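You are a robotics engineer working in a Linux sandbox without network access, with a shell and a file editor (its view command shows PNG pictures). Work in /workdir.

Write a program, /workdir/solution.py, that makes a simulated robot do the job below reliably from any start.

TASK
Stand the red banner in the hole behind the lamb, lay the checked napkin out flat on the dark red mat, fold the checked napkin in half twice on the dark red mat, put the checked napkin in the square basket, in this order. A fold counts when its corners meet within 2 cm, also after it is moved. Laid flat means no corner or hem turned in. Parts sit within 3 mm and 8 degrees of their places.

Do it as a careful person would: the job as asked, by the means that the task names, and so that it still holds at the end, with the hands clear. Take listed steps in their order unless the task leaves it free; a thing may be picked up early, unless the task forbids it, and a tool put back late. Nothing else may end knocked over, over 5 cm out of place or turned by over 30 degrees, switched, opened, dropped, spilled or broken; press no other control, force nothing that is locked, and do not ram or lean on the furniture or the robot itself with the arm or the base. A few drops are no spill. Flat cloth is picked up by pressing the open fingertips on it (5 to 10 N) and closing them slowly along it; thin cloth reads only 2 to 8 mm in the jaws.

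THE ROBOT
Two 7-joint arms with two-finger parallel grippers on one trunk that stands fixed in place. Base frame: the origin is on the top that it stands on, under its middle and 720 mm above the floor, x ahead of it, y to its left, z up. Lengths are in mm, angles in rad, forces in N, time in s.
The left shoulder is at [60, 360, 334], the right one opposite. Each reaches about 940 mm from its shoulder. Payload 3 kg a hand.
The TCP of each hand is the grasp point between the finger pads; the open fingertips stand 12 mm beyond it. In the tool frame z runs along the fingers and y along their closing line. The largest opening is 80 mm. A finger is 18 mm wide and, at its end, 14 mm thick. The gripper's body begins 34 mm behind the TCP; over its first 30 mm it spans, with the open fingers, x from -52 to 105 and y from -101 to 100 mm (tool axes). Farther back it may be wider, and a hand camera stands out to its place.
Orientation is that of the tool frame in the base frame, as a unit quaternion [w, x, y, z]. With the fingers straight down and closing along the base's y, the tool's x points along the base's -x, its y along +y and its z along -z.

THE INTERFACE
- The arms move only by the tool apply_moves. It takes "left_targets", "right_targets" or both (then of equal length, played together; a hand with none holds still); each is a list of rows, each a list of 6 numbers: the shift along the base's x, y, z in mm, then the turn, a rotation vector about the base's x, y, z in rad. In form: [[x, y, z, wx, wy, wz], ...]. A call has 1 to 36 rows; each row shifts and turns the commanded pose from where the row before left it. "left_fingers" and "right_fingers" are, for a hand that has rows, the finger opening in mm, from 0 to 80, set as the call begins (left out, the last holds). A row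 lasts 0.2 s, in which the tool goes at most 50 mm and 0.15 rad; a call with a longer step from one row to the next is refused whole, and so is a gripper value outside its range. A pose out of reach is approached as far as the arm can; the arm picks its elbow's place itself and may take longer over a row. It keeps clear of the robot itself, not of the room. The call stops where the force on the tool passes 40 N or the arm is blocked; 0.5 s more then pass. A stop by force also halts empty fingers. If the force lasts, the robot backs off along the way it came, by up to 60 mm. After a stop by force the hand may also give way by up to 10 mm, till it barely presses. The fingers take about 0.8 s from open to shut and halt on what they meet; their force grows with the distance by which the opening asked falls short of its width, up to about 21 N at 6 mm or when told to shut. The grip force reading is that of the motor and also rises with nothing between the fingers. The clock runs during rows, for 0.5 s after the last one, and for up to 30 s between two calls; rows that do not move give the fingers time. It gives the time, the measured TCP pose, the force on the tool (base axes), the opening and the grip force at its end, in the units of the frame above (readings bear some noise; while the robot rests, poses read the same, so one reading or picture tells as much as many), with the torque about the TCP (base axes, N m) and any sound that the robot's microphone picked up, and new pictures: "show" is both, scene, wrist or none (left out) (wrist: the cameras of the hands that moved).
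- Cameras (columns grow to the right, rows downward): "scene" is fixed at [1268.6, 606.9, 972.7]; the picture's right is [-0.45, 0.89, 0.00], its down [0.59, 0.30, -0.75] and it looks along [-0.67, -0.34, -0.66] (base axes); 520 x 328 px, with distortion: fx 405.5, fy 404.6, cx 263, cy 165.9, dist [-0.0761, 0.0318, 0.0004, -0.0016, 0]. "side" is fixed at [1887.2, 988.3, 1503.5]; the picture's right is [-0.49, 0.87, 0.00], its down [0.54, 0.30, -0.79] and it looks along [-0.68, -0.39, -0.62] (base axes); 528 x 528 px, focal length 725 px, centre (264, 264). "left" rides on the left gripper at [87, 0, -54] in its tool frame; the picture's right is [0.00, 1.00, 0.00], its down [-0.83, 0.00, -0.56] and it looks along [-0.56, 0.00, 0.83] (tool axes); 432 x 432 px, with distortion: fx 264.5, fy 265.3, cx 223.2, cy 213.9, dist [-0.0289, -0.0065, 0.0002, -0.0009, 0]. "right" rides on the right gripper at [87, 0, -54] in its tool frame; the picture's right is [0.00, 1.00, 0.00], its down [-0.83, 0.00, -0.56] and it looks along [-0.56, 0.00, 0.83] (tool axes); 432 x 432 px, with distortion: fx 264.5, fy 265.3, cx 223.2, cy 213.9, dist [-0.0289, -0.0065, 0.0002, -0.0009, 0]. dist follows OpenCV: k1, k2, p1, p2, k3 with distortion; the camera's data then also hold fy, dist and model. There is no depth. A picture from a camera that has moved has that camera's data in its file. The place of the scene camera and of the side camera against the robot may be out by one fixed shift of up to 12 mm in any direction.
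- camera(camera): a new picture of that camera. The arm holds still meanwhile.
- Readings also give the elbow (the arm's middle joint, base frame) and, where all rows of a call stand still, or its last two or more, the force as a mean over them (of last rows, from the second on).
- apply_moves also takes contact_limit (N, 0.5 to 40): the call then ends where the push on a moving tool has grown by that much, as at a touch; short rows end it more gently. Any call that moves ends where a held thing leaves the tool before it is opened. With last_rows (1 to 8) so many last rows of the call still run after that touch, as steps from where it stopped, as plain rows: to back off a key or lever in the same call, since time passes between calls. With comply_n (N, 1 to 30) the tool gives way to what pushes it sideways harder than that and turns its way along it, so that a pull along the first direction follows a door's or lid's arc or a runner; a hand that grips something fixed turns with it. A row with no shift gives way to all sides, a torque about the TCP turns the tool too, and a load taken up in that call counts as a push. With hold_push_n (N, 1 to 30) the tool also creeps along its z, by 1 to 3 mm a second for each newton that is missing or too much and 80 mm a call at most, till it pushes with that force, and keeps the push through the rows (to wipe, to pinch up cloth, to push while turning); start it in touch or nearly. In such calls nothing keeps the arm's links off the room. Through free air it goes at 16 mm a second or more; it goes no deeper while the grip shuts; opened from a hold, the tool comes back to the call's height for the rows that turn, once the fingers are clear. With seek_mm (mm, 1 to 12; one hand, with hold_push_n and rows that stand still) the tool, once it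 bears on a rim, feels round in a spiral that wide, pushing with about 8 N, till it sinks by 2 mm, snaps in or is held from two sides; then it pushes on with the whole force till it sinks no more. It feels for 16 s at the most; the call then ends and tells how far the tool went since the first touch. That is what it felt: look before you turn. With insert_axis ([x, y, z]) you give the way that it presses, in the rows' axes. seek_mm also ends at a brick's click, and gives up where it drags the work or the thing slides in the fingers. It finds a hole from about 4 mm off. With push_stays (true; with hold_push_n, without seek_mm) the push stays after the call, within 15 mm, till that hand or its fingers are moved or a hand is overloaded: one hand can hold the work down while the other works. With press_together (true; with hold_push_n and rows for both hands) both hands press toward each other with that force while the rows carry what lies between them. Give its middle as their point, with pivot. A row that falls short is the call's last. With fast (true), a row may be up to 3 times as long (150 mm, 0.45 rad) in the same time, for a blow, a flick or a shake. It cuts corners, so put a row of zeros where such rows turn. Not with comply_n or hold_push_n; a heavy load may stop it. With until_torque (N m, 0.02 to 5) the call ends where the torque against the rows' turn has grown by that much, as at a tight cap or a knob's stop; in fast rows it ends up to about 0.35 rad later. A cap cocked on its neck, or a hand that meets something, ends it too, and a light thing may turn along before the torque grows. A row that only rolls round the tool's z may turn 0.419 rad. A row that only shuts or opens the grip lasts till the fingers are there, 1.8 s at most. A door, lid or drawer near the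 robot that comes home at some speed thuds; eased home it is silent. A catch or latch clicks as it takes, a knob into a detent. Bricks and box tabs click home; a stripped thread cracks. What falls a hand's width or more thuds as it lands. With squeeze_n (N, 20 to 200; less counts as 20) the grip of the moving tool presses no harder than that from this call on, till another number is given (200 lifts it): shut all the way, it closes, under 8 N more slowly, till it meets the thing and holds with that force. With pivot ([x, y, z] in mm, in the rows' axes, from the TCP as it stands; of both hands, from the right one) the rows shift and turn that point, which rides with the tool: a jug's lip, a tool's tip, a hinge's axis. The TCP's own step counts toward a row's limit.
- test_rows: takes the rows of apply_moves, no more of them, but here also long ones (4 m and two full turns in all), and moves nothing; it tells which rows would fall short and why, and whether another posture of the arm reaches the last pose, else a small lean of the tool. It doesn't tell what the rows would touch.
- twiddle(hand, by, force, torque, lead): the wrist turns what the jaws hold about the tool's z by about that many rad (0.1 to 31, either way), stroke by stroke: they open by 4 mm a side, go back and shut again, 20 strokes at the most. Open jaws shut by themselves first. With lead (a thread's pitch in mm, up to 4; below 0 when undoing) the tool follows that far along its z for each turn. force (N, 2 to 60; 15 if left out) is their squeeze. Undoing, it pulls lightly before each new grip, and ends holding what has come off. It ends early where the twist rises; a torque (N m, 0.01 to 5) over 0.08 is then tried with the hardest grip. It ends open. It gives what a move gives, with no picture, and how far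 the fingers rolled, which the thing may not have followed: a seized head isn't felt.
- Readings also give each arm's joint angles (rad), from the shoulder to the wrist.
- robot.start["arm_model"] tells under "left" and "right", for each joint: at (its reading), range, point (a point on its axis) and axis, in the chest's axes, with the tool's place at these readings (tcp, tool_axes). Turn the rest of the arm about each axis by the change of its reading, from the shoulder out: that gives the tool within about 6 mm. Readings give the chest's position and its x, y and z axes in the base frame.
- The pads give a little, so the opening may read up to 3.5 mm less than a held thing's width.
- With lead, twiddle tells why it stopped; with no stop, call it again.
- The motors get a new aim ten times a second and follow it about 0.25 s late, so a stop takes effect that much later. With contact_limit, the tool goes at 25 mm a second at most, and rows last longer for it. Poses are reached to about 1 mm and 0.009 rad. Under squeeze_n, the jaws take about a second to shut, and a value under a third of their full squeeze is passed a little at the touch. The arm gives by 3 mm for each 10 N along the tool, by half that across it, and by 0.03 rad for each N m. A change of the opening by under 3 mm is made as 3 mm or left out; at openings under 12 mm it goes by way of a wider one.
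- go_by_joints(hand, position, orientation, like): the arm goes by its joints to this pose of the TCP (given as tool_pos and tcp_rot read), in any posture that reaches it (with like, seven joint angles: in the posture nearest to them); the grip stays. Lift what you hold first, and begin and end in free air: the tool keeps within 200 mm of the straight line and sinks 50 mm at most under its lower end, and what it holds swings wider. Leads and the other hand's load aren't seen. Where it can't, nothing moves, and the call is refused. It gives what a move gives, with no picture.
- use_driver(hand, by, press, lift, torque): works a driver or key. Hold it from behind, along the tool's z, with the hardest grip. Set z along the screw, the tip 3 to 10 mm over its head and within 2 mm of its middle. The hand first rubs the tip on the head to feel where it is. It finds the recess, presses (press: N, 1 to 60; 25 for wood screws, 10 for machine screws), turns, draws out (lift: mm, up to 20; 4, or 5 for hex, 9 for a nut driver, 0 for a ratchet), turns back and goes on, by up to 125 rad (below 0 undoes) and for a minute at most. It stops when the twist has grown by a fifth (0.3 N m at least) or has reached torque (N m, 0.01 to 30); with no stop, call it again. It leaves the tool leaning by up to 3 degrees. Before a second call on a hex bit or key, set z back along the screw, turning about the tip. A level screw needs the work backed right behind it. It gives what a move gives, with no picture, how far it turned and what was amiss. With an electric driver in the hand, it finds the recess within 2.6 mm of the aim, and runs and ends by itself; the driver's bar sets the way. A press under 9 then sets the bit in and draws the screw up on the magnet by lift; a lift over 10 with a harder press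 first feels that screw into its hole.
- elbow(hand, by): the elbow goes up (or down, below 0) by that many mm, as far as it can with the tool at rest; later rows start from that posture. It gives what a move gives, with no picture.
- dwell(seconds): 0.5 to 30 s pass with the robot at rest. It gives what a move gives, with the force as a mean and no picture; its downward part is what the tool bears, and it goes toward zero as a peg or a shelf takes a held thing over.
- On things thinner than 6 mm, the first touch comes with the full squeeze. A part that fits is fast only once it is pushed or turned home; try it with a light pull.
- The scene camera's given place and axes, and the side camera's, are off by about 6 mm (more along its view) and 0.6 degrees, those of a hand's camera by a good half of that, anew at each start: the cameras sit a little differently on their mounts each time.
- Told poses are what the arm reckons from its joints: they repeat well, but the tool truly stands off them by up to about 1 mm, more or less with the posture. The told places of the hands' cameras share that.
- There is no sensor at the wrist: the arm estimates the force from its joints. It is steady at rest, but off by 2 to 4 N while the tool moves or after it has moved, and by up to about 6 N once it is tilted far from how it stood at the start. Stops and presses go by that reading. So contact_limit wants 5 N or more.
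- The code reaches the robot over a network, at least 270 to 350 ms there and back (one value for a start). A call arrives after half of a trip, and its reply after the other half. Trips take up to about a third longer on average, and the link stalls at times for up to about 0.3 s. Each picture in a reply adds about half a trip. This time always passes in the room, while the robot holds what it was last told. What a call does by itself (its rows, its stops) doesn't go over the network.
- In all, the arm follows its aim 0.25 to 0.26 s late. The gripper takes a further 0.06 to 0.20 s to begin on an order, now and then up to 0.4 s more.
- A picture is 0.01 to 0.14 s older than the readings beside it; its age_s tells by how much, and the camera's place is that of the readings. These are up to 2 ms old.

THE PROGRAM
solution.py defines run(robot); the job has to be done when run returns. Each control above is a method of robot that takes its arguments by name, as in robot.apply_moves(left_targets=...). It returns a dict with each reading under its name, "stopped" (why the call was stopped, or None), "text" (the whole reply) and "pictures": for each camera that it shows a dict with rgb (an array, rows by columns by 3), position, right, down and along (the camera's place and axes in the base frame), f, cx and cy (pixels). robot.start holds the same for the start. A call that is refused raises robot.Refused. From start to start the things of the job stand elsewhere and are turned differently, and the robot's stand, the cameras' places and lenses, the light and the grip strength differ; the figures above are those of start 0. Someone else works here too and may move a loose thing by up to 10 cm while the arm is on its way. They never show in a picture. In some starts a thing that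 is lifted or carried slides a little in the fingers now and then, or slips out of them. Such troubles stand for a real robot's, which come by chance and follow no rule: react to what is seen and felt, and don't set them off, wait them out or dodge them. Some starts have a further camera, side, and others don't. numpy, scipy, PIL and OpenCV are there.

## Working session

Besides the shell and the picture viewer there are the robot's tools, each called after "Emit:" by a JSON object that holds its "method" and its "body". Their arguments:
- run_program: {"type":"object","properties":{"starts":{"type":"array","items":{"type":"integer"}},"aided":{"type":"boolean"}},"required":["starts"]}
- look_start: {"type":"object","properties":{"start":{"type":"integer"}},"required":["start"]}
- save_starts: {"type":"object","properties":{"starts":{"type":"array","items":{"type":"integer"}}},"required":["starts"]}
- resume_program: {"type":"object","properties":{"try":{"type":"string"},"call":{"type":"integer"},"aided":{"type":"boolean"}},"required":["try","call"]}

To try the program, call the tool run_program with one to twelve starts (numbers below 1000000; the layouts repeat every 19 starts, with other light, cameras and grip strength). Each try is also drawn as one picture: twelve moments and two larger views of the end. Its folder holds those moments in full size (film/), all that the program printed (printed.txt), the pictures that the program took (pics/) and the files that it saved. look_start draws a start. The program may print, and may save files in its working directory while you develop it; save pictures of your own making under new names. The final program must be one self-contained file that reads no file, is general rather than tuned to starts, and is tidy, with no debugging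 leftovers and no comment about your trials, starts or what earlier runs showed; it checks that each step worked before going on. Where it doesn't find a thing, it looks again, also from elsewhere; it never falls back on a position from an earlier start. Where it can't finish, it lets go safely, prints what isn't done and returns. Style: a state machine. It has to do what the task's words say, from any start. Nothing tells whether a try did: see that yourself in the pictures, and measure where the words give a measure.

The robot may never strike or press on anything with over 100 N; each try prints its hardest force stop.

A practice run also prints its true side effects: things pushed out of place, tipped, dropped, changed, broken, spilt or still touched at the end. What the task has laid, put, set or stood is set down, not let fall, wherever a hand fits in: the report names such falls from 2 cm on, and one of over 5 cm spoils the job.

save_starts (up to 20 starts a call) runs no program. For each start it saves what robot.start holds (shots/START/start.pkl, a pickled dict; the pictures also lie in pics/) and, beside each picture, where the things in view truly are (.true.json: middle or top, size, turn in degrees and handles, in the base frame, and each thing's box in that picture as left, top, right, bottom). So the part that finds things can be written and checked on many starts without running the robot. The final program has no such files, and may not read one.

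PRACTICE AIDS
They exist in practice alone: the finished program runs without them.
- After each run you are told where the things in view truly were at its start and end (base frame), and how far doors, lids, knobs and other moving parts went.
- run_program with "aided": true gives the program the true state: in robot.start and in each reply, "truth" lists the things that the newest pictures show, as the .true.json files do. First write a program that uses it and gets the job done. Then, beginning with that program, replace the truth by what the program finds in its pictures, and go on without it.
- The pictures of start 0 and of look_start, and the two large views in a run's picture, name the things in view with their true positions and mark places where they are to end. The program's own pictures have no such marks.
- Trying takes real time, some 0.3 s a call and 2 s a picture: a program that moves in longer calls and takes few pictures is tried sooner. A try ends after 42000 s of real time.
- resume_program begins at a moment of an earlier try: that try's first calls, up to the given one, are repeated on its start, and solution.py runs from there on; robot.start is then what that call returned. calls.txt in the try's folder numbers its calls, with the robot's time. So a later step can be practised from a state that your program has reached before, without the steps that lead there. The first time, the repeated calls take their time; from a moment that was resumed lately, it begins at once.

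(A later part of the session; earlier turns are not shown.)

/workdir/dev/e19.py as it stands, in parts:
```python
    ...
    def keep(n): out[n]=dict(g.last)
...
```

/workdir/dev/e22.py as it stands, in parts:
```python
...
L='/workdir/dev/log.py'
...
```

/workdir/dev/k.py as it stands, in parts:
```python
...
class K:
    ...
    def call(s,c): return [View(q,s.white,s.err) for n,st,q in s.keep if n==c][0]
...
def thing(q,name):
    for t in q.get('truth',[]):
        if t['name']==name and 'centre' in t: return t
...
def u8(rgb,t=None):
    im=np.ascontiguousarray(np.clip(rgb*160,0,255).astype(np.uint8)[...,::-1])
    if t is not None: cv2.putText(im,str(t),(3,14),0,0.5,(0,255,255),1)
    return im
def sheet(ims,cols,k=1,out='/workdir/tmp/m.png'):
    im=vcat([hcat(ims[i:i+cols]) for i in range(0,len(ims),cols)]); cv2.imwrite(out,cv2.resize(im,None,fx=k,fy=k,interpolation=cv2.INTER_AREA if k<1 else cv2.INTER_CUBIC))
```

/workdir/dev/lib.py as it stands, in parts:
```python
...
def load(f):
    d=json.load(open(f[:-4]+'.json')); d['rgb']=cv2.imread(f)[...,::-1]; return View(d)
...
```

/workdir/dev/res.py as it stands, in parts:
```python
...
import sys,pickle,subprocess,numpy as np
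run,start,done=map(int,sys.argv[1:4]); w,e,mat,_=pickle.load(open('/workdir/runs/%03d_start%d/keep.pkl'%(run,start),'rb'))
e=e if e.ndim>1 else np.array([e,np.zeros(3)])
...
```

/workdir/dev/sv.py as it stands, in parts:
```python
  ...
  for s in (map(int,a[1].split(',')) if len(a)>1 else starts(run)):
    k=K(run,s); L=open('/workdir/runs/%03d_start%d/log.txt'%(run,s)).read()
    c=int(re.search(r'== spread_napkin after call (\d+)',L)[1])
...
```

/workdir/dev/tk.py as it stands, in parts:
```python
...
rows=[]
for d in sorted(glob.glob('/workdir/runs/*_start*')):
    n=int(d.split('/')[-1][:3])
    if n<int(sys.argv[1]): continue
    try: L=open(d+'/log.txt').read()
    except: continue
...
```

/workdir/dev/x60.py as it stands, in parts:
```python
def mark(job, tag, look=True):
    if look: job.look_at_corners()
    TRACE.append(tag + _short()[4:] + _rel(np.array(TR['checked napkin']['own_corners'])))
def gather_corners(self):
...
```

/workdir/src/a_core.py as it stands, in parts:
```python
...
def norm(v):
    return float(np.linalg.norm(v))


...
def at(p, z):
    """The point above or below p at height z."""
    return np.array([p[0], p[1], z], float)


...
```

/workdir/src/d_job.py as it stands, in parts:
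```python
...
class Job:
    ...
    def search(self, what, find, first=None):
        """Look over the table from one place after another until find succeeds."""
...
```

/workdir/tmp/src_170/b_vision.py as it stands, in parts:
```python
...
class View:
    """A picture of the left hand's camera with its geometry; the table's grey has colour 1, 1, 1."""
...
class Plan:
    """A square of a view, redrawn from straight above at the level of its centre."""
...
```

```bash
cd /workdir; cat > dev/cz.py <<'E'
# cz.py FIRST: corner heights after each stage
import glob,re,sys,pickle,numpy as np
for d in sorted(glob.glob('/workdir/runs/*_start*')):
    n=int(d.split('/')[-1][:3])
    if n<int(sys.argv[1]) or n>int((sys.argv+[999])[2]): continue
    try: K=pickle.load(open(d+'/keep.pkl','rb'))[3]; L=open(d+'/log.txt').read()
    except: continue
    out=[]
    for m in re.finditer(r'== (fetc|spre|smoo|stro|fold|nip_)\w* after call (\d+)',L):
        for c,st,q in K:
            t=[t for t in q.get('truth') or [] if t['name']=='checked napkin' and 'own_corners' in t]
            if c>int(m[2]) and st[:4] in('insp','chec') and t: out.append(m[1]+' '+','.join('%d'%round(p[2]-4) for p in t[0]['own_corners'])); break
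    if out: print(d.split('/')[-1].replace('_start',':'),' | '.join(out))
E
python3 dev/cz.py 170; grep -B2 -h "force on the tool" runs/176_*/log.txt | cut -c1-130
```

```text
170:277 fetc 1,1,1,1 | spre 1,1,3,1 | fold 1,1,1,1 | fold 1,3,2,1 | nip_ 6,6,6,4
170:278 fetc 1,1,1,1 | spre 1,12,5,1 | fold 1,12,1,1 | fold 1,13,3,1 | nip_ 8,18,15,3
170:279 fetc 1,1,1,1 | spre 1,1,1,1 | fold 1,2,1,1 | fold 1,4,3,1 | nip_ 1,7,4,2
170:280 fetc 1,1,1,1 | spre 1,9,1,1 | fold 1,9,1,1 | fold 1,12,3,1 | nip_ 4,19,13,2
170:281 fetc 1,1,1,1 | spre 1,1,9,1 | smoo 1,1,9,1 | fold 1,2,1,1 | fold 1,3,1,1 | nip_ 10,6,2,1
170:282 fetc 1,1,1,1 | spre 1,13,8,1 | fold 1,14,1,1 | fold 1,16,1,1 | nip_ 7,27,4,4 | nip_ 6,14,23,21
170:283 fetc 1,1,1,1 | spre 1,2,1,1 | fold 1,2,1,1 | fold 1,4,2,1 | nip_ 8,14,4,4
170:284 fetc 1,1,1,1 | spre 1,2,1,1 | fold 1,3,1,1 | fold 1,4,1,1 | nip_ 9,9,4,2
170:285 fetc 1,1,1,1 | spre 1,1,1,1 | fold 1,2,1,1 | fold 1,4,2,1 | nip_ 7,13,8,4
170:286 fetc 1,1,1,1 | spre 1,1,1,1 | fold 1,2,1,1 | fold 1,4,1,1 | nip_ 9,9,2,4
171:287 fetc 1,1,1,1 | spre 1,13,10,1 | fold 1,15,1,1 | fold 1,16,1,1 | nip_ 2,22,3,2
171:288 fetc 1,1,1,1 | spre 1,1,1,1 | fold 1,1,1,1 | fold 1,3,1,1 | nip_ 7,7,2,2
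171:289 fetc 1,1,7,1 | spre 1,1,1,1 | fold 1,1,1,1 | fold 1,4,2,1 | nip_ 3,1,1,3
171:290 fetc 1,1,1,1 | spre 1,1,1,1 | fold 1,2,1,1 | fold 1,4,2,1 | nip_ 6,15,5,4
171:291 fetc 1,1,1,1 | spre 1,9,5,1 | smoo 1,9,5,1 | fold 1,7,2,1 | fold 1,9,3,2 | nip_ 8,18,2,3
171:292 fetc 1,1,1,1 | spre 1,1,1,1 | fold 1,2,1,1 | fold 1,4,2,1 | nip_ 5,5,2,2
171:293 fetc 1,1,1,1 | spre 1,1,1,1 | fold 1,1,1,1 | fold 1,2,1,1 | nip_ 11,19,8,3
171:294 fetc 1,1,1,1 | spre 1,2,1,1 | smoo 1,2,1,1 | fold 1,2,1,1 | fold 1,3,1,1 | nip_ 9,13,4,2
171:295 fetc 1,1,1,1 | spre 1,1,1,1 | fold 1,2,1,1 | fold 1,3,2,1 | nip_ 1,10,8,7 | nip_ 1,11,8,8
173:296 fetc 1,1,1,1 | spre 1,1,1,1 | fold 1,2,1,1 | fold 1,3,1,1 | nip_ 1,5,3,2
173:297 fetc 1,1,1,1 | spre 1,11,1,1 | fold 1,11,1,1 | fold 1,14,1,1 | nip_ 5,18,12,1
173:298 fetc 1,1,1,1 | spre 1,2,1,1 | fold 1,3,1,1 | fold 1,5,3,1 | nip_ 9,16,12,2
173:299 fetc 1,1,1,1 | spre 1,1,3,1 | fold 1,1,1,1 | fold 1,3,1,1 | nip_ 10,15,5,3
173:300 fetc 1,1,1,1 | spre 1,1,7,1 | fold 1,2,1,1 | fold 1,3,1,1 | nip_ 9,15,5,3
173:301 fetc 1,1,1,1 | spre 1,1,1,1 | fold 1,2,1,1 | fold 1,4,2,1 | nip_ 10,13,3,4
173:302 fetc 1,1,1,1 | spre 1,1,1,1 | smoo 1,1,1,1 | fold 1,1,1,1 | fold 1,3,2,1 | nip_ 10,5,1,3
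173:303 fetc 1,1,1,1 | spre 1,10,1,1 | fold 1,11,1,1 | fold 1,13,3,1 | nip_ 9,24,13,11
173:304 fetc 1,1,1,1 | spre 1,1,1,1 | smoo 1,1,1,1 | fold 1,1,1,1 | fold 1,3,2,2 | nip_ 6,4,3,5
173:310 fetc 1,1,1,1 | spre 1,2,1,1 | fold 1,3,1,1 | fold 1,4,2,1 | nip_ 8,9,3,3
174:305 fetc 1,1,1,1 | spre 1,1,1,1 | fold 1,2,1,1 | fold 1,4,2,1 | nip_ 9,7,4,3
174:306 fetc 1,1,1,1 | spre 1,9,1,1 | fold 1,10,5,1 | fold 1,12,5,1 | nip_ 7,16,17,9
174:307 fetc 1,1,1,1 | spre 1,1,1,1 | smoo 1,1,1,1 | fold 1,1,1,1 | fold 1,3,3,1 | nip_ 9,5,3,3
174:308 fetc 1,1,22,1 | spre 1,8,1,1 | fold 1,12,4,1 | fold 1,11,4,1 | nip_ 1,3,2,1
174:309 fetc 1,1,18,1 | spre 1,1,1,1 | fold 1,1,1,1 | fold 1,3,2,1 | nip_ 1,9,8,6
174:311 fetc 1,1,1,1 | spre 1,1,1,1 | fold 1,1,1,1 | fold 1,2,1,1 | nip_ 6,3,1,2
174:312 fetc 1,1,6,1 | spre 1,1,1,1 | fold 1,1,1,1 | fold 1,4,3,1 | nip_ 1,4,6,2
174:313 fetc 1,1,1,1 | spre 1,1,1,1 | fold 1,2,1,1 | fold 1,5,3,1 | nip_ 8,4,2,1
174:314 fetc 1,1,1,1 | spre 1,1,1,1 | smoo 1,1,1,1 | fold 1,1,1,1 | fold 1,4,3,1 | nip_ 9,11,10,7
174:329 fetc 1,1,1,1 | spre 1,1,1,1 | fold 1,2,1,1 | fold 1,3,1,1 | nip_ 9,3,3,2
176:330 fetc 1,1,1,1 | spre 1,10,1,1 | fold 1,11,1,1 | fold 1,12,3,1 | nip_ 6,14,3,2
176:331 fetc 1,1,1,1 | spre 1,2,1,1 | fold 1,2,1,1 | fold 1,4,1,1 | nip_ 9,2,2,4
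176:332 fetc 1,1,1,1 | spre 1,1,1,1 | fold 1,2,1,1 | fold 1,3,2,1 | nip_ 10,14,6,1
176:333 fetc 1,1,1,1 | spre 1,12,5,1 | smoo 1,12,5,1 | fold 1,12,1,1 | fold 1,14,2,2 | nip_ 9,20,8,8
176:334 fetc 1,1,1,1 | spre 1,8,1,1 | smoo 1,8,1,1 | fold 1,8,1,1 | fold 1,11,3,1 | nip_ 8,12,3,3
176:335 fetc 1,1,1,1 | spre 1,6,2,1 | fold 1,7,1,1 | fold 1,9,2,1 | nip_ 9,6,2,2
176:336 fetc 1,1,1,1 | spre 1,1,9,1 | fold 1,3,1,1 | fold 1,5,1,1 | nip_ 8,12,2,2
176:337 fetc 1,1,3,1 | spre 1,10,1,1 | fold 1,11,1,1 | fold 1,14,2,1 | nip_ 3,8,6,2
176:338 fetc 1,1,1,1 | spre 1,1,2,1 | fold 1,1,1,1 | fold 1,2,1,1 | nip_ 1,5,4,2
176:339 fetc 1,1,1,1 | spre 1,12,1,1 | fold 1,13,1,1 | fold 1,14,2,1 | nip_ 1,10,9,1
176:340 fetc 1,1,5,1 | spre 1,1,1,1 | fold 1,2,1,1 | fold 1,3,2,1 | nip_ 2,16,7,4
176:341 fetc 1,1,1,1 | spre 1,14,1,1 | smoo 1,14,1,1 | fold 1,14,1,1 | fold 1,17,3,1 | nip_ 1,18,4,6
      banner block [403.0, 243.0, 12.0] -94.0 0 [0.0, 24.0]
  #14 t40 l [317.8, 193.3, 143.8] F[1, 2, -1] w7.8 j0.4 
  #15 t47 l [317.8, 193.3, 121.0] F[1, 2, -2] w7.8 j0.4 stopped in row 28 (left hand): the force on the tool changed by as much as
--
      easter banner [352.0, 182.0, 133.0] -29.0 0 [64.0, 201.0]
  #14 t38 l [333.2, 192.8, 140.1] F[-2, 1, 0] w7.9 j0.5 
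  #15 t45 l [333.5, 192.5, 117.6] F[-2, -1, 1] w7.9 j0.5 stopped in row 28 (left hand): the force on the tool changed by as much a
--
      easter banner [340.0, 443.0, 134.0] 18.0 0 [65.0, 203.0]
  #14 t42 l [324.1, 437.7, 140.2] F[1, 0, 1] w7.8 j0.9 
  #15 t49 l [324.0, 438.1, 116.2] F[1, 0, 1] w7.8 j1.0 stopped in row 30 (left hand): the force on the tool changed by as much as 
--
  #84 t268 l [362.0, -95.6, 48.8] F[0, 0, 0] w60.9 j0.3 
  #85 t271 l [362.7, -95.2, 17.2] F[-1, -1, 1] w60.9 j0.3 
  #86 t273 l [362.4, -95.1, 17.4] F[-1, -2, 2] w2.3 j0.3 stopped in row 1 (left hand): the force on the tool passed its limit at 4
--
      easter banner [301.0, 183.0, 130.0] -43.0 0 [61.0, 198.0]
  #14 t40 l [283.0, 201.8, 141.1] F[3, -5, 4] w7.9 j0.3 
  #15 t46 l [283.1, 201.3, 120.3] F[4, -3, 4] w7.9 j0.4 stopped in row 26 (left hand): the force on the tool changed by as much as
--
      banner block [355.0, 248.0, 12.0] -93.0 0 [0.0, 24.0]
  #14 t39 l [252.1, 208.4, 141.1] F[0, 0, -1] w8.0 j0.4 
  #15 t45 l [252.4, 208.1, 119.6] F[0, 1, 2] w8.0 j0.4 stopped in row 26 (left hand): the force on the tool changed by as much as 
--
  #154 t478 l [512.2, 19.7, 54.0] F[-1, -2, 2] w54.9 j-0.6 
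  #155 t480 l [512.4, 19.3, 22.7] F[1, 3, 4] w54.6 j-0.5 
  #156 t482 l [511.2, 18.8, 23.2] F[0, 1, 2] w3.1 j-0.5 stopped in row 1 (left hand): the force on the tool passed its limit at 40
--
      easter banner [321.0, 215.0, 131.0] -30.0 0 [62.0, 199.0]
  #14 t40 l [301.1, 227.2, 142.1] F[1, 0, 1] w7.9 j0.5 
  #15 t46 l [301.4, 227.1, 119.4] F[0, -1, 1] w7.9 j0.5 stopped in row 28 (left hand): the force on the tool changed by as much as
--
      easter banner [349.0, 224.0, 132.0] -25.0 0 [63.0, 201.0]
  #14 t39 l [330.3, 232.1, 139.5] F[2, 1, 0] w8.1 j0.3 
  #15 t45 l [331.3, 231.8, 117.2] F[2, 2, 3] w8.1 j0.3 stopped in row 28 (left hand): the force on the tool changed by as much as 
--
  #154 t482 l [506.2, 16.3, 22.3] F[0, 0, 1] w40.9 j-0.6 
  #155 t485 l [506.2, 16.5, 22.4] F[-1, 2, 4] w2.2 j-0.6 
  #156 t486 l [506.2, 16.3, 22.7] F[1, -1, 1] w2.2 j-0.6 stopped in row 1 (left hand): the force on the tool passed its limit at 4
--
      banner block [409.0, 229.0, 12.0] -99.0 0 [0.0, 24.0]
  #14 t40 l [292.3, 233.4, 139.8] F[0, 1, 2] w7.9 j0.4 
  #15 t46 l [292.5, 233.4, 120.1] F[-1, 1, 2] w7.9 j0.4 stopped in row 26 (left hand): the force on the tool changed by as much as
--
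  #143 t444 l [562.8, 43.6, 68.8] F[1, 1, 0] w80.0 j-0.6 
  #144 t446 l [518.2, 21.7, 53.6] F[1, 0, 0] w58.0 j-0.6 
  #145 t449 l [518.3, 21.2, 22.4] F[0, 1, 1] w58.0 j-0.5 stopped in row 9 (left hand): the force on the tool passed its limit at 4
--
  #153 t467 l [503.7, 20.0, 54.5] F[1, 2, -1] w43.0 j-0.6 
  #154 t470 l [504.1, 20.6, 22.2] F[0, 0, 3] w43.0 j-0.6 
  #155 t472 l [502.7, 21.5, 22.6] F[1, 1, 2] w2.6 j-0.6 stopped in row 3 (left hand): the force on the tool passed its limit at 40
--
      easter banner [348.0, 215.0, 132.0] -26.0 0 [64.0, 201.0]
  #14 t40 l [328.2, 226.6, 140.7] F[0, 2, 2] w8.0 j0.4 
  #15 t47 l [328.4, 226.2, 117.8] F[-1, 1, 2] w8.0 j0.4 stopped in row 29 (left hand): the force on the tool changed by as much as
--
      easter banner [292.0, 230.0, 132.0] -30.0 1 [63.0, 201.0]
  #14 t40 l [272.8, 239.6, 141.7] F[0, 2, 2] w8.0 j0.4 
  #15 t46 l [273.4, 240.1, 118.1] F[0, 1, 2] w8.0 j0.5 stopped in row 29 (left hand): the force on the tool changed by as much as 
--
  #158 t472 l [517.3, 15.5, 53.6] F[1, 0, 1] w45.4 j-0.1 
  #159 t474 l [517.0, 15.0, 23.2] F[2, 2, 4] w45.4 j-0.1 
  #160 t475 l [516.5, 14.7, 22.3] F[0, 2, 2] w33.9 j-0.1 stopped in row 1 (left hand): the force on the tool passed its limit at 4
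--
  #167 t490 l [570.2, 15.5, 68.7] F[0, 0, 1] w79.7 j-0.1 
  #168 t492 l [510.4, 15.2, 53.8] F[0, 1, 2] w41.6 j-0.1 
  #169 t494 l [510.7, 15.1, 45.6] F[0, 2, 3] w41.6 j-0.1 stopped in row 3 (left hand): the force on the tool passed its limit at 4
--
      easter banner [332.0, 205.0, 133.0] -28.0 0 [64.0, 202.0]
  #14 t38 l [313.6, 217.0, 140.1] F[-2, 1, -1] w8.1 j0.4 
  #15 t45 l [313.4, 216.5, 117.4] F[-1, 1, 0] w8.1 j0.4 stopped in row 29 (left hand): the force on the tool changed by as much as
--
      easter banner [331.0, 192.0, 133.0] -31.0 0 [65.0, 202.0]
  #14 t39 l [310.2, 205.0, 139.7] F[0, 0, 0] w7.9 j0.6 
  #15 t46 l [310.9, 204.8, 116.8] F[0, 0, 0] w7.9 j0.6 stopped in row 29 (left hand): the force on the tool changed by as much as 
```

```bash
cd /workdir; grep -A22 -m1 "== spread" runs/176_start341/log.txt | cut -c1-175;  grep -B3 -m1 "== spread" runs/176_start341/log.txt | cut -c1-175; cat dev/t14.py; ls runs | awk -F_ '{print $1}' | uniq | tail -20 | tr '\n' ' '; grep -l spread_napkin dev/x*.py
```

```text
== spread_napkin after call 33
  #34 t115 l [503.8, 40.8, 197.2] F[0, -1, 2] w46.9 j0.6 
  #35 t120 r [558.7, -221.4, 200.1] F[0, 0, 0] w46.9 j-0.1 
  #36 t122 l [503.9, 40.5, 47.7] F[0, 0, 2] w46.9 j0.4 | r [558.1, -221.2, 50.6] F[0, 1, -1] w46.9 j-0.1 
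  #37 t125 l [505.1, 42.9, 17.7] F[-2, 1, 7] w46.9 j0.3 | r [558.1, -221.5, 18.2] F[-2, 0, 5] w46.9 j-0.0 
  #38 t128 l [506.0, 42.1, 17.8] F[0, 0, 6] w1.9 j0.3 | r [558.6, -221.8, 18.4] F[0, 1, 4] w1.9 j-0.0 
  #39 t130 l [504.4, 42.8, 33.8] F[0, -1, 0] w1.9 j0.4 | r [558.0, -221.6, 33.9] F[1, 0, -1] w1.9 j-0.0 
  #40 t134 l [295.0, 92.4, 309.5] F[0, 0, 1] w1.9 j0.6 | r [295.5, -180.0, 310.1] F[0, -1, -1] w1.9 j0.0 
  #41 t143 l [573.7, 92.2, 17.8] F[-2, -1, 5] w1.9 j0.4 | r [573.6, -179.2, 18.4] F[-1, 0, 3] w1.9 j-0.0 
  #42 t144 l [578.1, 91.7, 17.7] F[-2, -1, 5] w1.9 j0.4 | r [577.4, -179.4, 18.3] F[-2, 0, 5] w1.9 j-0.0 
  #43 t145 l [585.4, 92.0, 17.8] F[-2, 0, 6] w15.0 j0.4 | r [585.4, -179.1, 18.5] F[-3, -1, 5] w14.8 j-0.0 
  #44 t146 l [593.5, 91.9, 18.0] F[-2, 0, 5] w27.1 j0.4 | r [593.4, -179.2, 18.4] F[-2, -1, 4] w27.8 j-0.0 
  #45 t147 l [600.1, 91.9, 17.7] F[-2, 0, 6] w40.2 j0.4 | r [601.0, -179.5, 18.2] F[-2, 0, 5] w39.8 j-0.0 
  #46 t148 l [608.4, 92.3, 17.8] F[-2, 0, 6] w53.5 j0.4 | r [608.5, -179.5, 18.0] F[-1, -2, 4] w52.9 j-0.0 
  #47 t150 l [615.5, 92.0, 17.5] F[-2, 0, 6] w66.8 j0.4 | r [616.1, -179.4, 18.1] F[-2, -1, 5] w66.3 j-0.0 
  #48 t152 l [615.6, 92.8, 199.4] F[1, -1, 0] w66.5 j0.6 | r [615.7, -179.6, 199.9] F[0, 0, 0] w66.0 j-0.1 
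== inspect_napkin after call 48
  #49 t156 r [521.4, -479.9, 299.8] F[-2, -1, 0] w66.0 j-0.4 
  #50 t158 l [615.9, 92.4, 299.0] F[0, 0, 0] w66.5 j0.7 
  #51 untwist left [-0.15, 0.428, 0.632, 1.955, -0.281, 0.836, -0.946] [0.038, -0.239, 0.087, 2.368, 0.023, 1.009, 0.113]
  #52 t164 l [530.8, -44.0, 303.3] F[-1, 1, 1] w80.0 j0.4 
      nap 628,108,5 336,97,18 333,-199,5 630,-187,5 top19 open0.99 d01,23,03,12,02,13=[292, 297, 295, 296, 426, 409]
   seen share 0.942 box [303. 308.] sides [(294, 19, 88), (297, 11, 80), (300, 8, 84), (296, 9, 90)] corners [[627.0, -187.0], [627.0, 107.0], [330.0, 103.0], [331.0, -197.0]]
  #32 t104 l [417.0, -104.3, 320.2] F[-1, 1, 0] w80.0 j0.9 
  #33 t111 l [507.3, -112.2, 271.4] F[0, 0, 1] w80.0 j0.5 
   seen share 0.683 box [250. 300.] sides [(297, 5, 91), (181, 7, 77), (289, 38, 111), (218, 22, 84)] corners [[592.0, -225.0], [534.0, 67.0], [362.0, 12.0], [381.0, -276.0]]
== spread_napkin after call 33
from k import *
import json
d='/workdir/runs/%s/pics/'%sys.argv[1]
F=sorted(glob.glob(d+'*_%s.png'%sys.argv[2])); F=eval('F[%s]'%sys.argv[3]); ims=[]
for f in F:
    im=cv2.imread(f)
    if sys.argv[2]=='scene':
        J=json.load(open(f[:-3]+'json')); P=np.array([480,-60,90.])-J['position']; z=P@J['along']; c=(J['cx']+J['f']*(P@J['right'])/z,J['cy']+J['f']*(P@J['down'])/z)
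        im=cv2.resize(cv2.getRectSubPix(im,(130,130),c),(360,360),interpolation=cv2.INTER_CUBIC)
    else: im=cv2.resize(im,(360,360))
    cv2.putText(im,f.split('/')[-1][:3],(3,14),0,0.5,(0,255,255),1); ims.append(im)
sheet(ims,4)
157 158 159 160 161 162 163 164 165 166 167 168 169 170 171 172 173 174 175 176 dev/x30.py
dev/x61.py
```

```bash
cd /workdir; cat dev/x61.py; ls -d runs/172_* runs/168_* runs/169_*| tr '\n' ' '; cat runs/172_*/printed.txt | cut -c1-260; cat dev/cc.py
```

```text
def spread_napkin(self):
    arms, hem = self.arms, self.napkin.best_hem(self.trailing)
    ridge = self.pinch_ridge(hem.corner_grips(), 47)
    ridge.turn, facing = (-90, 0) if nearest_turn(hem.facing - ridge.turn, 0) > 0 else (0, -90)
    place = self.work_place()
    for w in PAR('up', [(-30, 200), (-170, 310), (-170, 310)]): ridge.lead(place, facing, [w], step=25)
    for w in PAR('down', [(-170, 270), (-125, 225), (45, 75)]): ridge.lead(place, facing, [w], step=20)
    ridge.lead(place, facing, [(108, 36), (98, 25), (100, 20), (100, 16), (112, 16)], step=[20, 4, 2, 0.8, 4])
    arms.move_jaws({h: at(38 * heading(facing), 0) for h in BOTH}, 66)
    arms.rise(BOTH, TRAVEL_Z, step=25)
    self.napkin, self.trailing = (place, 425), facing + 180
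    self.rest_right_arm(); self.locate_napkin(); print(_nap())
    raise Stop
Job.spread_napkin = spread_napkin
runs/168_start272 runs/169_start272 runs/172_start282 nap 624,114,5 362,104,12 360,-192,7 621,-180,5 top28 open0.88 d01,23,03,12,02,13=[262, 261, 294, 296, 404, 384]
[0.77] spre t=179 real 147
# cc.py size which RUN:starts : close-ups taken in check_corners
from k import *
ims=[]; S=int(sys.argv[1]); sl=eval('np.s_[%s]'%sys.argv[2])
for a in sys.argv[3:]:
  a=a.split(':'); run=int(a[0])
  for s in (map(int,a[1].split(',')) if len(a)>1 else starts(run)):
    k=K(run,s); Q=[(n,st,q) for n,st,q in k.keep if st in('check_corners',) and 'left' in q['pictures'] and q['pictures']['left']['position'][2]<170]
    Q=Q[sl]
    for n,st,q in Q:
        v=View(q,k.white,k.err); t=thing(q,'checked napkin'); C=np.array(t['own_corners'])
        im=np.ascontiguousarray(q['pictures']['left']['rgb'][...,::-1]); c=v.pixel(C.mean(0)).astype(int)
        im=cv2.resize(cv2.getRectSubPix(im,(200,200),(float(c[0]),float(c[1]-30))),(S,S),interpolation=cv2.INTER_CUBIC)
        for p,col in zip(C,((0,255,0),(0,0,255),(0,255,255),(255,255,0))): cv2.circle(im,tuple(((v.pixel(p)-c+(100,130))*S/200).astype(int).tolist()),3,col,-1)
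        cv2.putText(im,'%d:%d Q%d z%s'%(s,n,max(norm(p-r) for p in C for r in C),C[:,2].astype(int)),(3,14),0,0.45,(0,255,255),1); ims.append(im)
sheet(ims,1500//(S+4))
```

```bash
cd /workdir; grep -A30 "== spread" runs/172_start282/log.txt | cut -c1-150 | grep -v "^  #.*w[1-6][0-9]\." | head -24; ls runs/172_start282/pics | grep -v json | tr '\n' ' '
```

```text
== spread_napkin after call 1
      banner block [342.0, 252.0, 12.0] -94.0 0 [0.0, 24.0]
      square basket [361.0, 413.0, 15.0] -90.0 0 [0.0, 30.0]
      nap 572,57,4 441,8,5 363,-271,5 595,-242,4 top32 open0.77 d01,23,03,12,02,13=[140, 234, 300, 290, 389, 294]
  #6 t134 l [542.3, 38.1, 17.7] F[2, 0, 4] w2.2 j0.2 | r [561.2, -233.9, 17.3] F[-1, -2, 7] w2.2 j-0.0 
      nap 553,54,4 442,8,5 357,-273,5 575,-244,4 top32 open0.72 d01,23,03,12,02,13=[120, 220, 299, 294, 381, 285]
  #7 t136 l [541.6, 38.7, 34.3] F[1, -1, -2] w2.2 j0.2 | r [560.6, -234.3, 34.2] F[0, -1, -2] w2.2 j-0.0 
      nap 545,54,7 442,8,5 357,-273,5 567,-244,7 top35 open0.69 d01,23,03,12,02,13=[113, 212, 299, 294, 377, 281]
  #8 t139 l [434.9, 100.6, 199.8] F[0, -1, -1] w2.2 j0.4 | r [435.3, -175.2, 200.0] F[-2, 0, 0] w2.2 j0.0 
      nap 440,115,173 476,38,5 391,-216,5 440,-186,173 top201 open0.27 d01,23,03,12,02,13=[188, 178, 301, 268, 374, 282]
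  #9 t142 l [295.1, 101.0, 310.5] F[1, -2, -2] w2.2 j0.4 | r [295.2, -174.6, 309.8] F[1, -1, -2] w2.2 j0.1 
      nap 301,115,284 290,99,47 275,-190,47 300,-186,283 top311 open0.12 d01,23,03,12,02,13=[238, 237, 301, 289, 387, 370]
  #10 t143 l [295.3, 101.0, 310.3] F[1, -2, -2] w2.2 j0.4 | r [295.7, -174.6, 310.0] F[1, -1, -2] w2.2 j0.1 
      nap 301,115,283 289,98,47 303,-190,46 300,-186,283 top311 open0.08 d01,23,03,12,02,13=[237, 237, 301, 288, 386, 369]
  #11 t145 l [345.5, 101.5, 280.0] F[-1, -1, 1] w2.2 j0.4 | r [345.5, -174.7, 280.3] F[0, -1, 0] w2.2 j0.0 
      nap 350,115,253 361,98,17 368,-190,17 350,-186,253 top281 open0.14 d01,23,03,12,02,13=[237, 237, 301, 288, 386, 369]
  #12 t147 l [395.3, 100.6, 250.2] F[0, 0, -1] w2.2 j0.4 | r [396.2, -175.0, 249.8] F[-1, -1, 1] w2.2 j0.0 
      nap 401,115,223 353,99,5 350,-191,5 401,-186,223 top251 open0.22 d01,23,03,12,02,13=[224, 224, 301, 290, 379, 362]
  #13 t150 l [465.6, 100.8, 180.1] F[0, -1, 0] w2.2 j0.4 | r [465.9, -174.4, 180.5] F[-2, -2, 1] w2.2 j-0.0 
      nap 471,115,153 354,101,12 357,-192,7 471,-185,153 top181 open0.42 d01,23,03,12,02,13=[184, 185, 300, 293, 359, 340]
  #14 t152 l [525.4, 100.5, 85.1] F[0, 0, 0] w2.2 j0.3 | r [525.9, -174.7, 85.5] F[0, -2, 0] w2.2 j-0.0 
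      nap 531,115,59 354,101,12 357,-192,7 531,-185,58 top86 open0.66 d01,23,03,12,02,13=[184, 181, 300, 293, 357, 339]
  #15 t157 l [577.7, 100.4, 18.4] F[-4, -1, 6] w2.2 j0.2 | r [577.9, -174.3, 18.5] F[-4, 0, 4] w2.2 j-0.0 
      nap 591,115,4 356,102,12 357,-192,6 592,-184,5 top26 open0.82 d01,23,03,12,02,13=[235, 235, 299, 294, 386, 371]
050_left.png 052_left.png 053_left.png 053_scene.png 054_right.png 054_scene.png 055_left.png 055_right.png 055_scene.png 056_left.png 056_right.png 056_scene.png 057_left.png 057_right.png 057_scene.png 058_left.png 058_right.png 058_scene.png 059_left.png 059_right.png 059_scene.png 060_left.png 060_right.png 060_scene.png 061_left.png 061_right.png 061_scene.png 062_left.png 062_right.png 062_scene.png 063_left.png 063_right.png 063_scene.png 064_left.png 064_right.png 064_scene.png 065_left.png 065_right.png 065_scene.png 066_left.png 066_right.png 066_scene.png 067_left.png 067_right.png 067_scene.png 068_left.png 068_right.png 068_scene.png 069_left.png 069_right.png 069_scene.png 070_left.png 070_right.png 070_scene.png 071_left.png 071_right.png 071_scene.png 072_left.png 072_right.png 072_scene.png 073_right.png 073_scene.png 074_left.png 074_scene.png 
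```

```bash
cd /workdir; cat > dev/t15.py <<'E'
from k import *
import re
rows=[]
for d in sorted(glob.glob('/workdir/runs/17[0-9]_start*')):
    run=int(d.split('/')[-1][:3]); s=int(d.split('start')[1]); L=open(d+'/log.txt').read()
    m=re.search(r'== spread\w* after call (\d+)',L)
    if not m or int(m[1])<10: continue
    k=K(run,s); c=int(m[1])
    q=[q for n,st,q in k.keep if n==c][0]; q2=[q for n,st,q in k.keep if n>c and st.startswith('insp')][0]
    C=np.array(thing(q,'checked napkin')['own_corners']); z=thing(q2,'checked napkin')['own_corners'][1][2]-4
    v=View(q,k.white,k.err); P=Plan(v,at(C[1],8),80,0.7); im=u8(P.rgb*0.9); cv2.circle(im,tuple(((C[1,:2]-P.low)/0.7).astype(int).tolist()),3,(0,255,0),-1)
    im=im[::-1].copy(); cv2.putText(im,'%d z%d d%d,%d'%(s,z,norm(C[0]-C[1]),norm(C[1]-C[2])),(3,14),0,0.5,(0,255,255),1)
    rows.append((z,s,norm(C[0]-C[1]),norm(C[1]-C[2]),im))
rows.sort(key=lambda r:-r[0])
print([(round(r[0]),round(r[2]),round(r[3])) for r in rows])
sheet([r[-1] for r in rows[:12]+rows[-12:]],6)
E
cd dev; python3 t15.py
```

```text
[(14, 127, 251), (13, 140, 290), (13, 117, 286), (12, 118, 284), (12, 119, 284), (12, 118, 280), (11, 118, 284), (10, 117, 283), (10, 126, 286), (10, 126, 269), (9, 124, 283), (9, 203, 226), (9, 118, 283), (8, 115, 278), (8, 123, 284), (6, 120, 281), (2, 124, 276), (2, 122, 281), (2, 125, 282), (2, 123, 282), (2, 120, 285), (2, 120, 283), (1, 118, 285), (1, 119, 284), (1, 126, 283), (1, 116, 285), (1, 118, 285), (1, 118, 284), (1, 115, 269), (1, 119, 283), (1, 117, 284), (1, 120, 287), (1, 118, 284), (1, 118, 283), (1, 123, 287), (1, 123, 285), (1, 116, 282), (1, 121, 280), (1, 115, 284), (1, 119, 281), (1, 117, 285), (1, 110, 275), (1, 123, 286), (1, 143, 277), (1, 117, 282), (1, 118, 284), (1, 124, 284), (1,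 118, 284), (1, 122, 287), (1, 122, 283), (1, 118, 289)]
```

View /workdir/tmp/m.png

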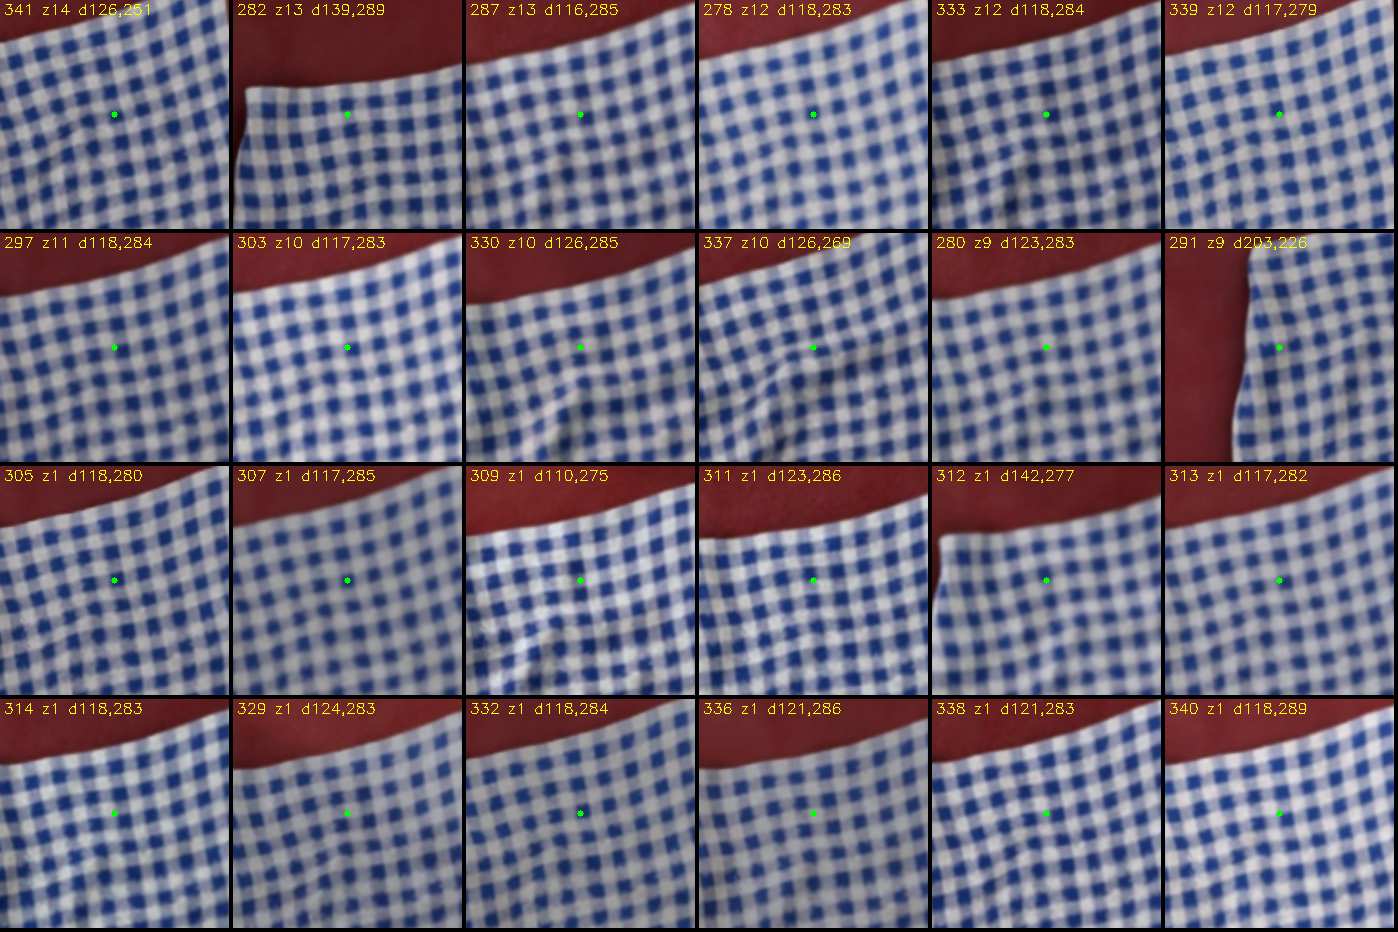

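```bash
cd /workdir; grep -A32 -m1 "== take_open" runs/176_start339/log.txt | cut -c1-165; for d in runs/17[046]_*; do echo -n "${d##*start}:"; grep -A26 -m1 "== take_open" $d/log.txt | grep -E "^  #[0-9]+ t[0-9]+ r .*, 1[0-9]\.[0-9]\] .* w[0-9]\.[0-9]" | awk '{printf "%s%s ",$6,$10}'; done
```

```text
== take_open_edge after call 101
  #102 t325 l [416.8, -127.2, 68.2] F[0, 1, 1] w80.0 j-0.1 
  #103 t327 l [365.0, -124.9, 48.1] F[0, 0, 1] w48.0 j-0.1 
  #104 t329 l [366.9, -126.7, 17.2] F[1, 0, 2] w48.0 j-0.1 
  #105 t332 l [366.9, -126.7, 17.3] F[1, 0, 2] w2.9 j-0.1 
  #106 t333 l [366.7, -126.5, 20.9] F[0, 1, 0] w2.9 j-0.1 
  #107 t335 l [366.2, -126.7, 24.2] F[0, 0, 0] w2.9 j-0.4 
  #108 t340 r [481.4, -249.0, 90.3] F[-1, 0, -1] w28.2 j-0.5 
  #109 t341 r [453.1, -220.4, 49.8] F[-2, 0, -2] w56.0 j-0.4 
  #110 t344 r [452.5, -221.1, 19.2] F[-1, 1, 3] w56.0 j-0.3 
  #111 t346 r [452.8, -221.6, 18.7] F[-1, 0, 0] w0.0 j-0.3 
  #112 t348 r [452.4, -221.4, 49.2] F[0, 0, -1] w55.7 j-0.4 
  #113 t350 r [453.1, -222.1, 18.6] F[-1, 0, 2] w55.7 j-0.3 
  #114 t353 r [453.1, -222.2, 18.3] F[-1, -1, -1] w0.0 j-0.3 
  #115 t354 r [452.6, -222.1, 49.4] F[-1, 0, -1] w55.7 j-0.4 
  #116 t357 r [453.0, -221.4, 18.3] F[-1, 0, 2] w55.7 j-0.3 
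  #117 t360 r [453.0, -221.4, 18.0] F[0, 0, 3] w0.0 j-0.3 
  #118 t361 r [452.7, -221.6, 20.9] F[0, 0, -1] w0.0 j-0.3 
  #119 t363 l [368.1, -127.7, 33.5] F[0, -1, 0] w2.9 j-0.4 | r [452.4, -220.5, 34.0] F[-1, 0, -2] w0.0 j-0.3 
  #120 t370 l [368.1, -127.7, 24.7] F[0, -1, 1] w2.9 j-0.4 
  #121 t371 l [368.0, -127.7, 24.6] F[0, -1, 1] w29.8 j-0.4 | r [452.4, -220.3, 33.8] F[-1, 0, -2] w30.1 j-0.3 
  #122 t372 l [368.0, -126.6, 90.0] F[0, -1, 0] w29.8 j-0.5 | r [451.4, -220.4, 89.8] F[-2, 0, -1] w30.1 j-0.4 
  #123 t374 l [367.9, -126.9, 90.0] F[1, -1, 0] w80.0 j-0.5 | r [451.7, -220.5, 89.4] F[-2, 0, 0] w80.0 j-0.4 
  #124 t376 l [367.9, -127.2, 199.7] F[0, 0, 0] w80.0 j-0.8 | r [452.1, -220.9, 200.0] F[-1, 0, -2] w80.0 j-0.4 
  #125 t377 l [367.6, -127.3, 300.4] F[0, 0, 0] w80.0 j-0.8 
  #126 untwist left [1.815, 0.253, -0.784, 2.316, -0.115, 0.37, 0.773] [0.037, -0.239, 0.089, 2.368, 0.026, 1.007, 0.106]
== check_corners after call 126
  #127 t386 r [520.9, -480.3, 300.8] F[0, 0, -1] w80.0 j-0.3 
  #128 t389 l [519.9, -129.0, 211.5] F[0, 0, 0] w80.0 j0.4 
      nap Q36 c1=347,-131,37 top41 rel3,2,1 (-11,-18,-1)(-25,-9,17)(-17,-1,31)
  #129 t392 l [395.0, -132.6, 70.1] F[1, 1, 1] w80.0 j0.4 
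   seen share 0.220 box [151. 153.] sides [(158, 8, 86), (140, 14, 86), (145, 15, 74), (141, 9, 94)] corners [[546.0, -142.0], [431.0, -33.0], [332.0, -132.0], [437.
== inspect_basket after call 129
277:18.7]w2.2 278:18.9]w1.9 279:19.2]w2.1 280:19.1]w2.2 281:19.5]w0.0 282:18.6]w2.5 283:19.1]w1.9 284:19.2]w2.1 285:18.3]w1.4 286:19.5]w2.6 305:18.8]w2.1 306:19.2]w1.9 307:19.0]w2.2 308:19.1]w1.9 309:18.6]w2.3 311:18.8]w1.9 312:18.9]w1.9 313:19.1]w0.0 18.7]w1.8 314:18.2]w2.1 329:19.5]w1.8 330:19.0]w1.7 331:19.4]w7.0 332:19.7]w2.3 333:17.8]w2.0 334:18.7]w2.1 335:19.5]w1.8 336:18.6]w2.2 337:18.1]w1.7 338:19.1]w2.3 339:18.7]w0.0 18.3]w0.0 18.0]w0.0 340:18.7]w2.2 341:18.9]w2.4 
```

```bash
cd /workdir; cat > dev/t16.py <<'E'
from k import *
import re
ims=[]
for a in sys.argv[1:]:
    run,s=map(int,a.split(':')); k=K(run,s); L=open('/workdir/runs/%03d_start%d/log.txt'%(run,s)).read()
    for m in re.finditer(r'== take_open_edge after call (\d+)',L):
        p=np.array(eval(re.search(r'#\d+ t\d+ r (\[[^\]]*, 1\d\.\d\])',L[m.end():])[1])); v=k.call(int(m[1]))
        P=Plan(v,at(p+(0,60,0),6),115,0.5); im=u8(P.rgb*0.9); c=((p[:2]-P.low)*2).astype(int)
        for sg in(-1,1): cv2.rectangle(im,(int(c[0]+sg*56),int(c[1]-18)),(int(c[0]+sg*84),int(c[1]+18)),(0,255,0),1)
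        im=im[::-1].copy(); cv2.putText(im,a,(3,14),0,0.5,(0,255,255),1); ims.append(im)
sheet(ims,3)
E
cd dev; python3 t16.py 176:339 176:331 176:330 174:313 170:285
```

```text
(no output)
```

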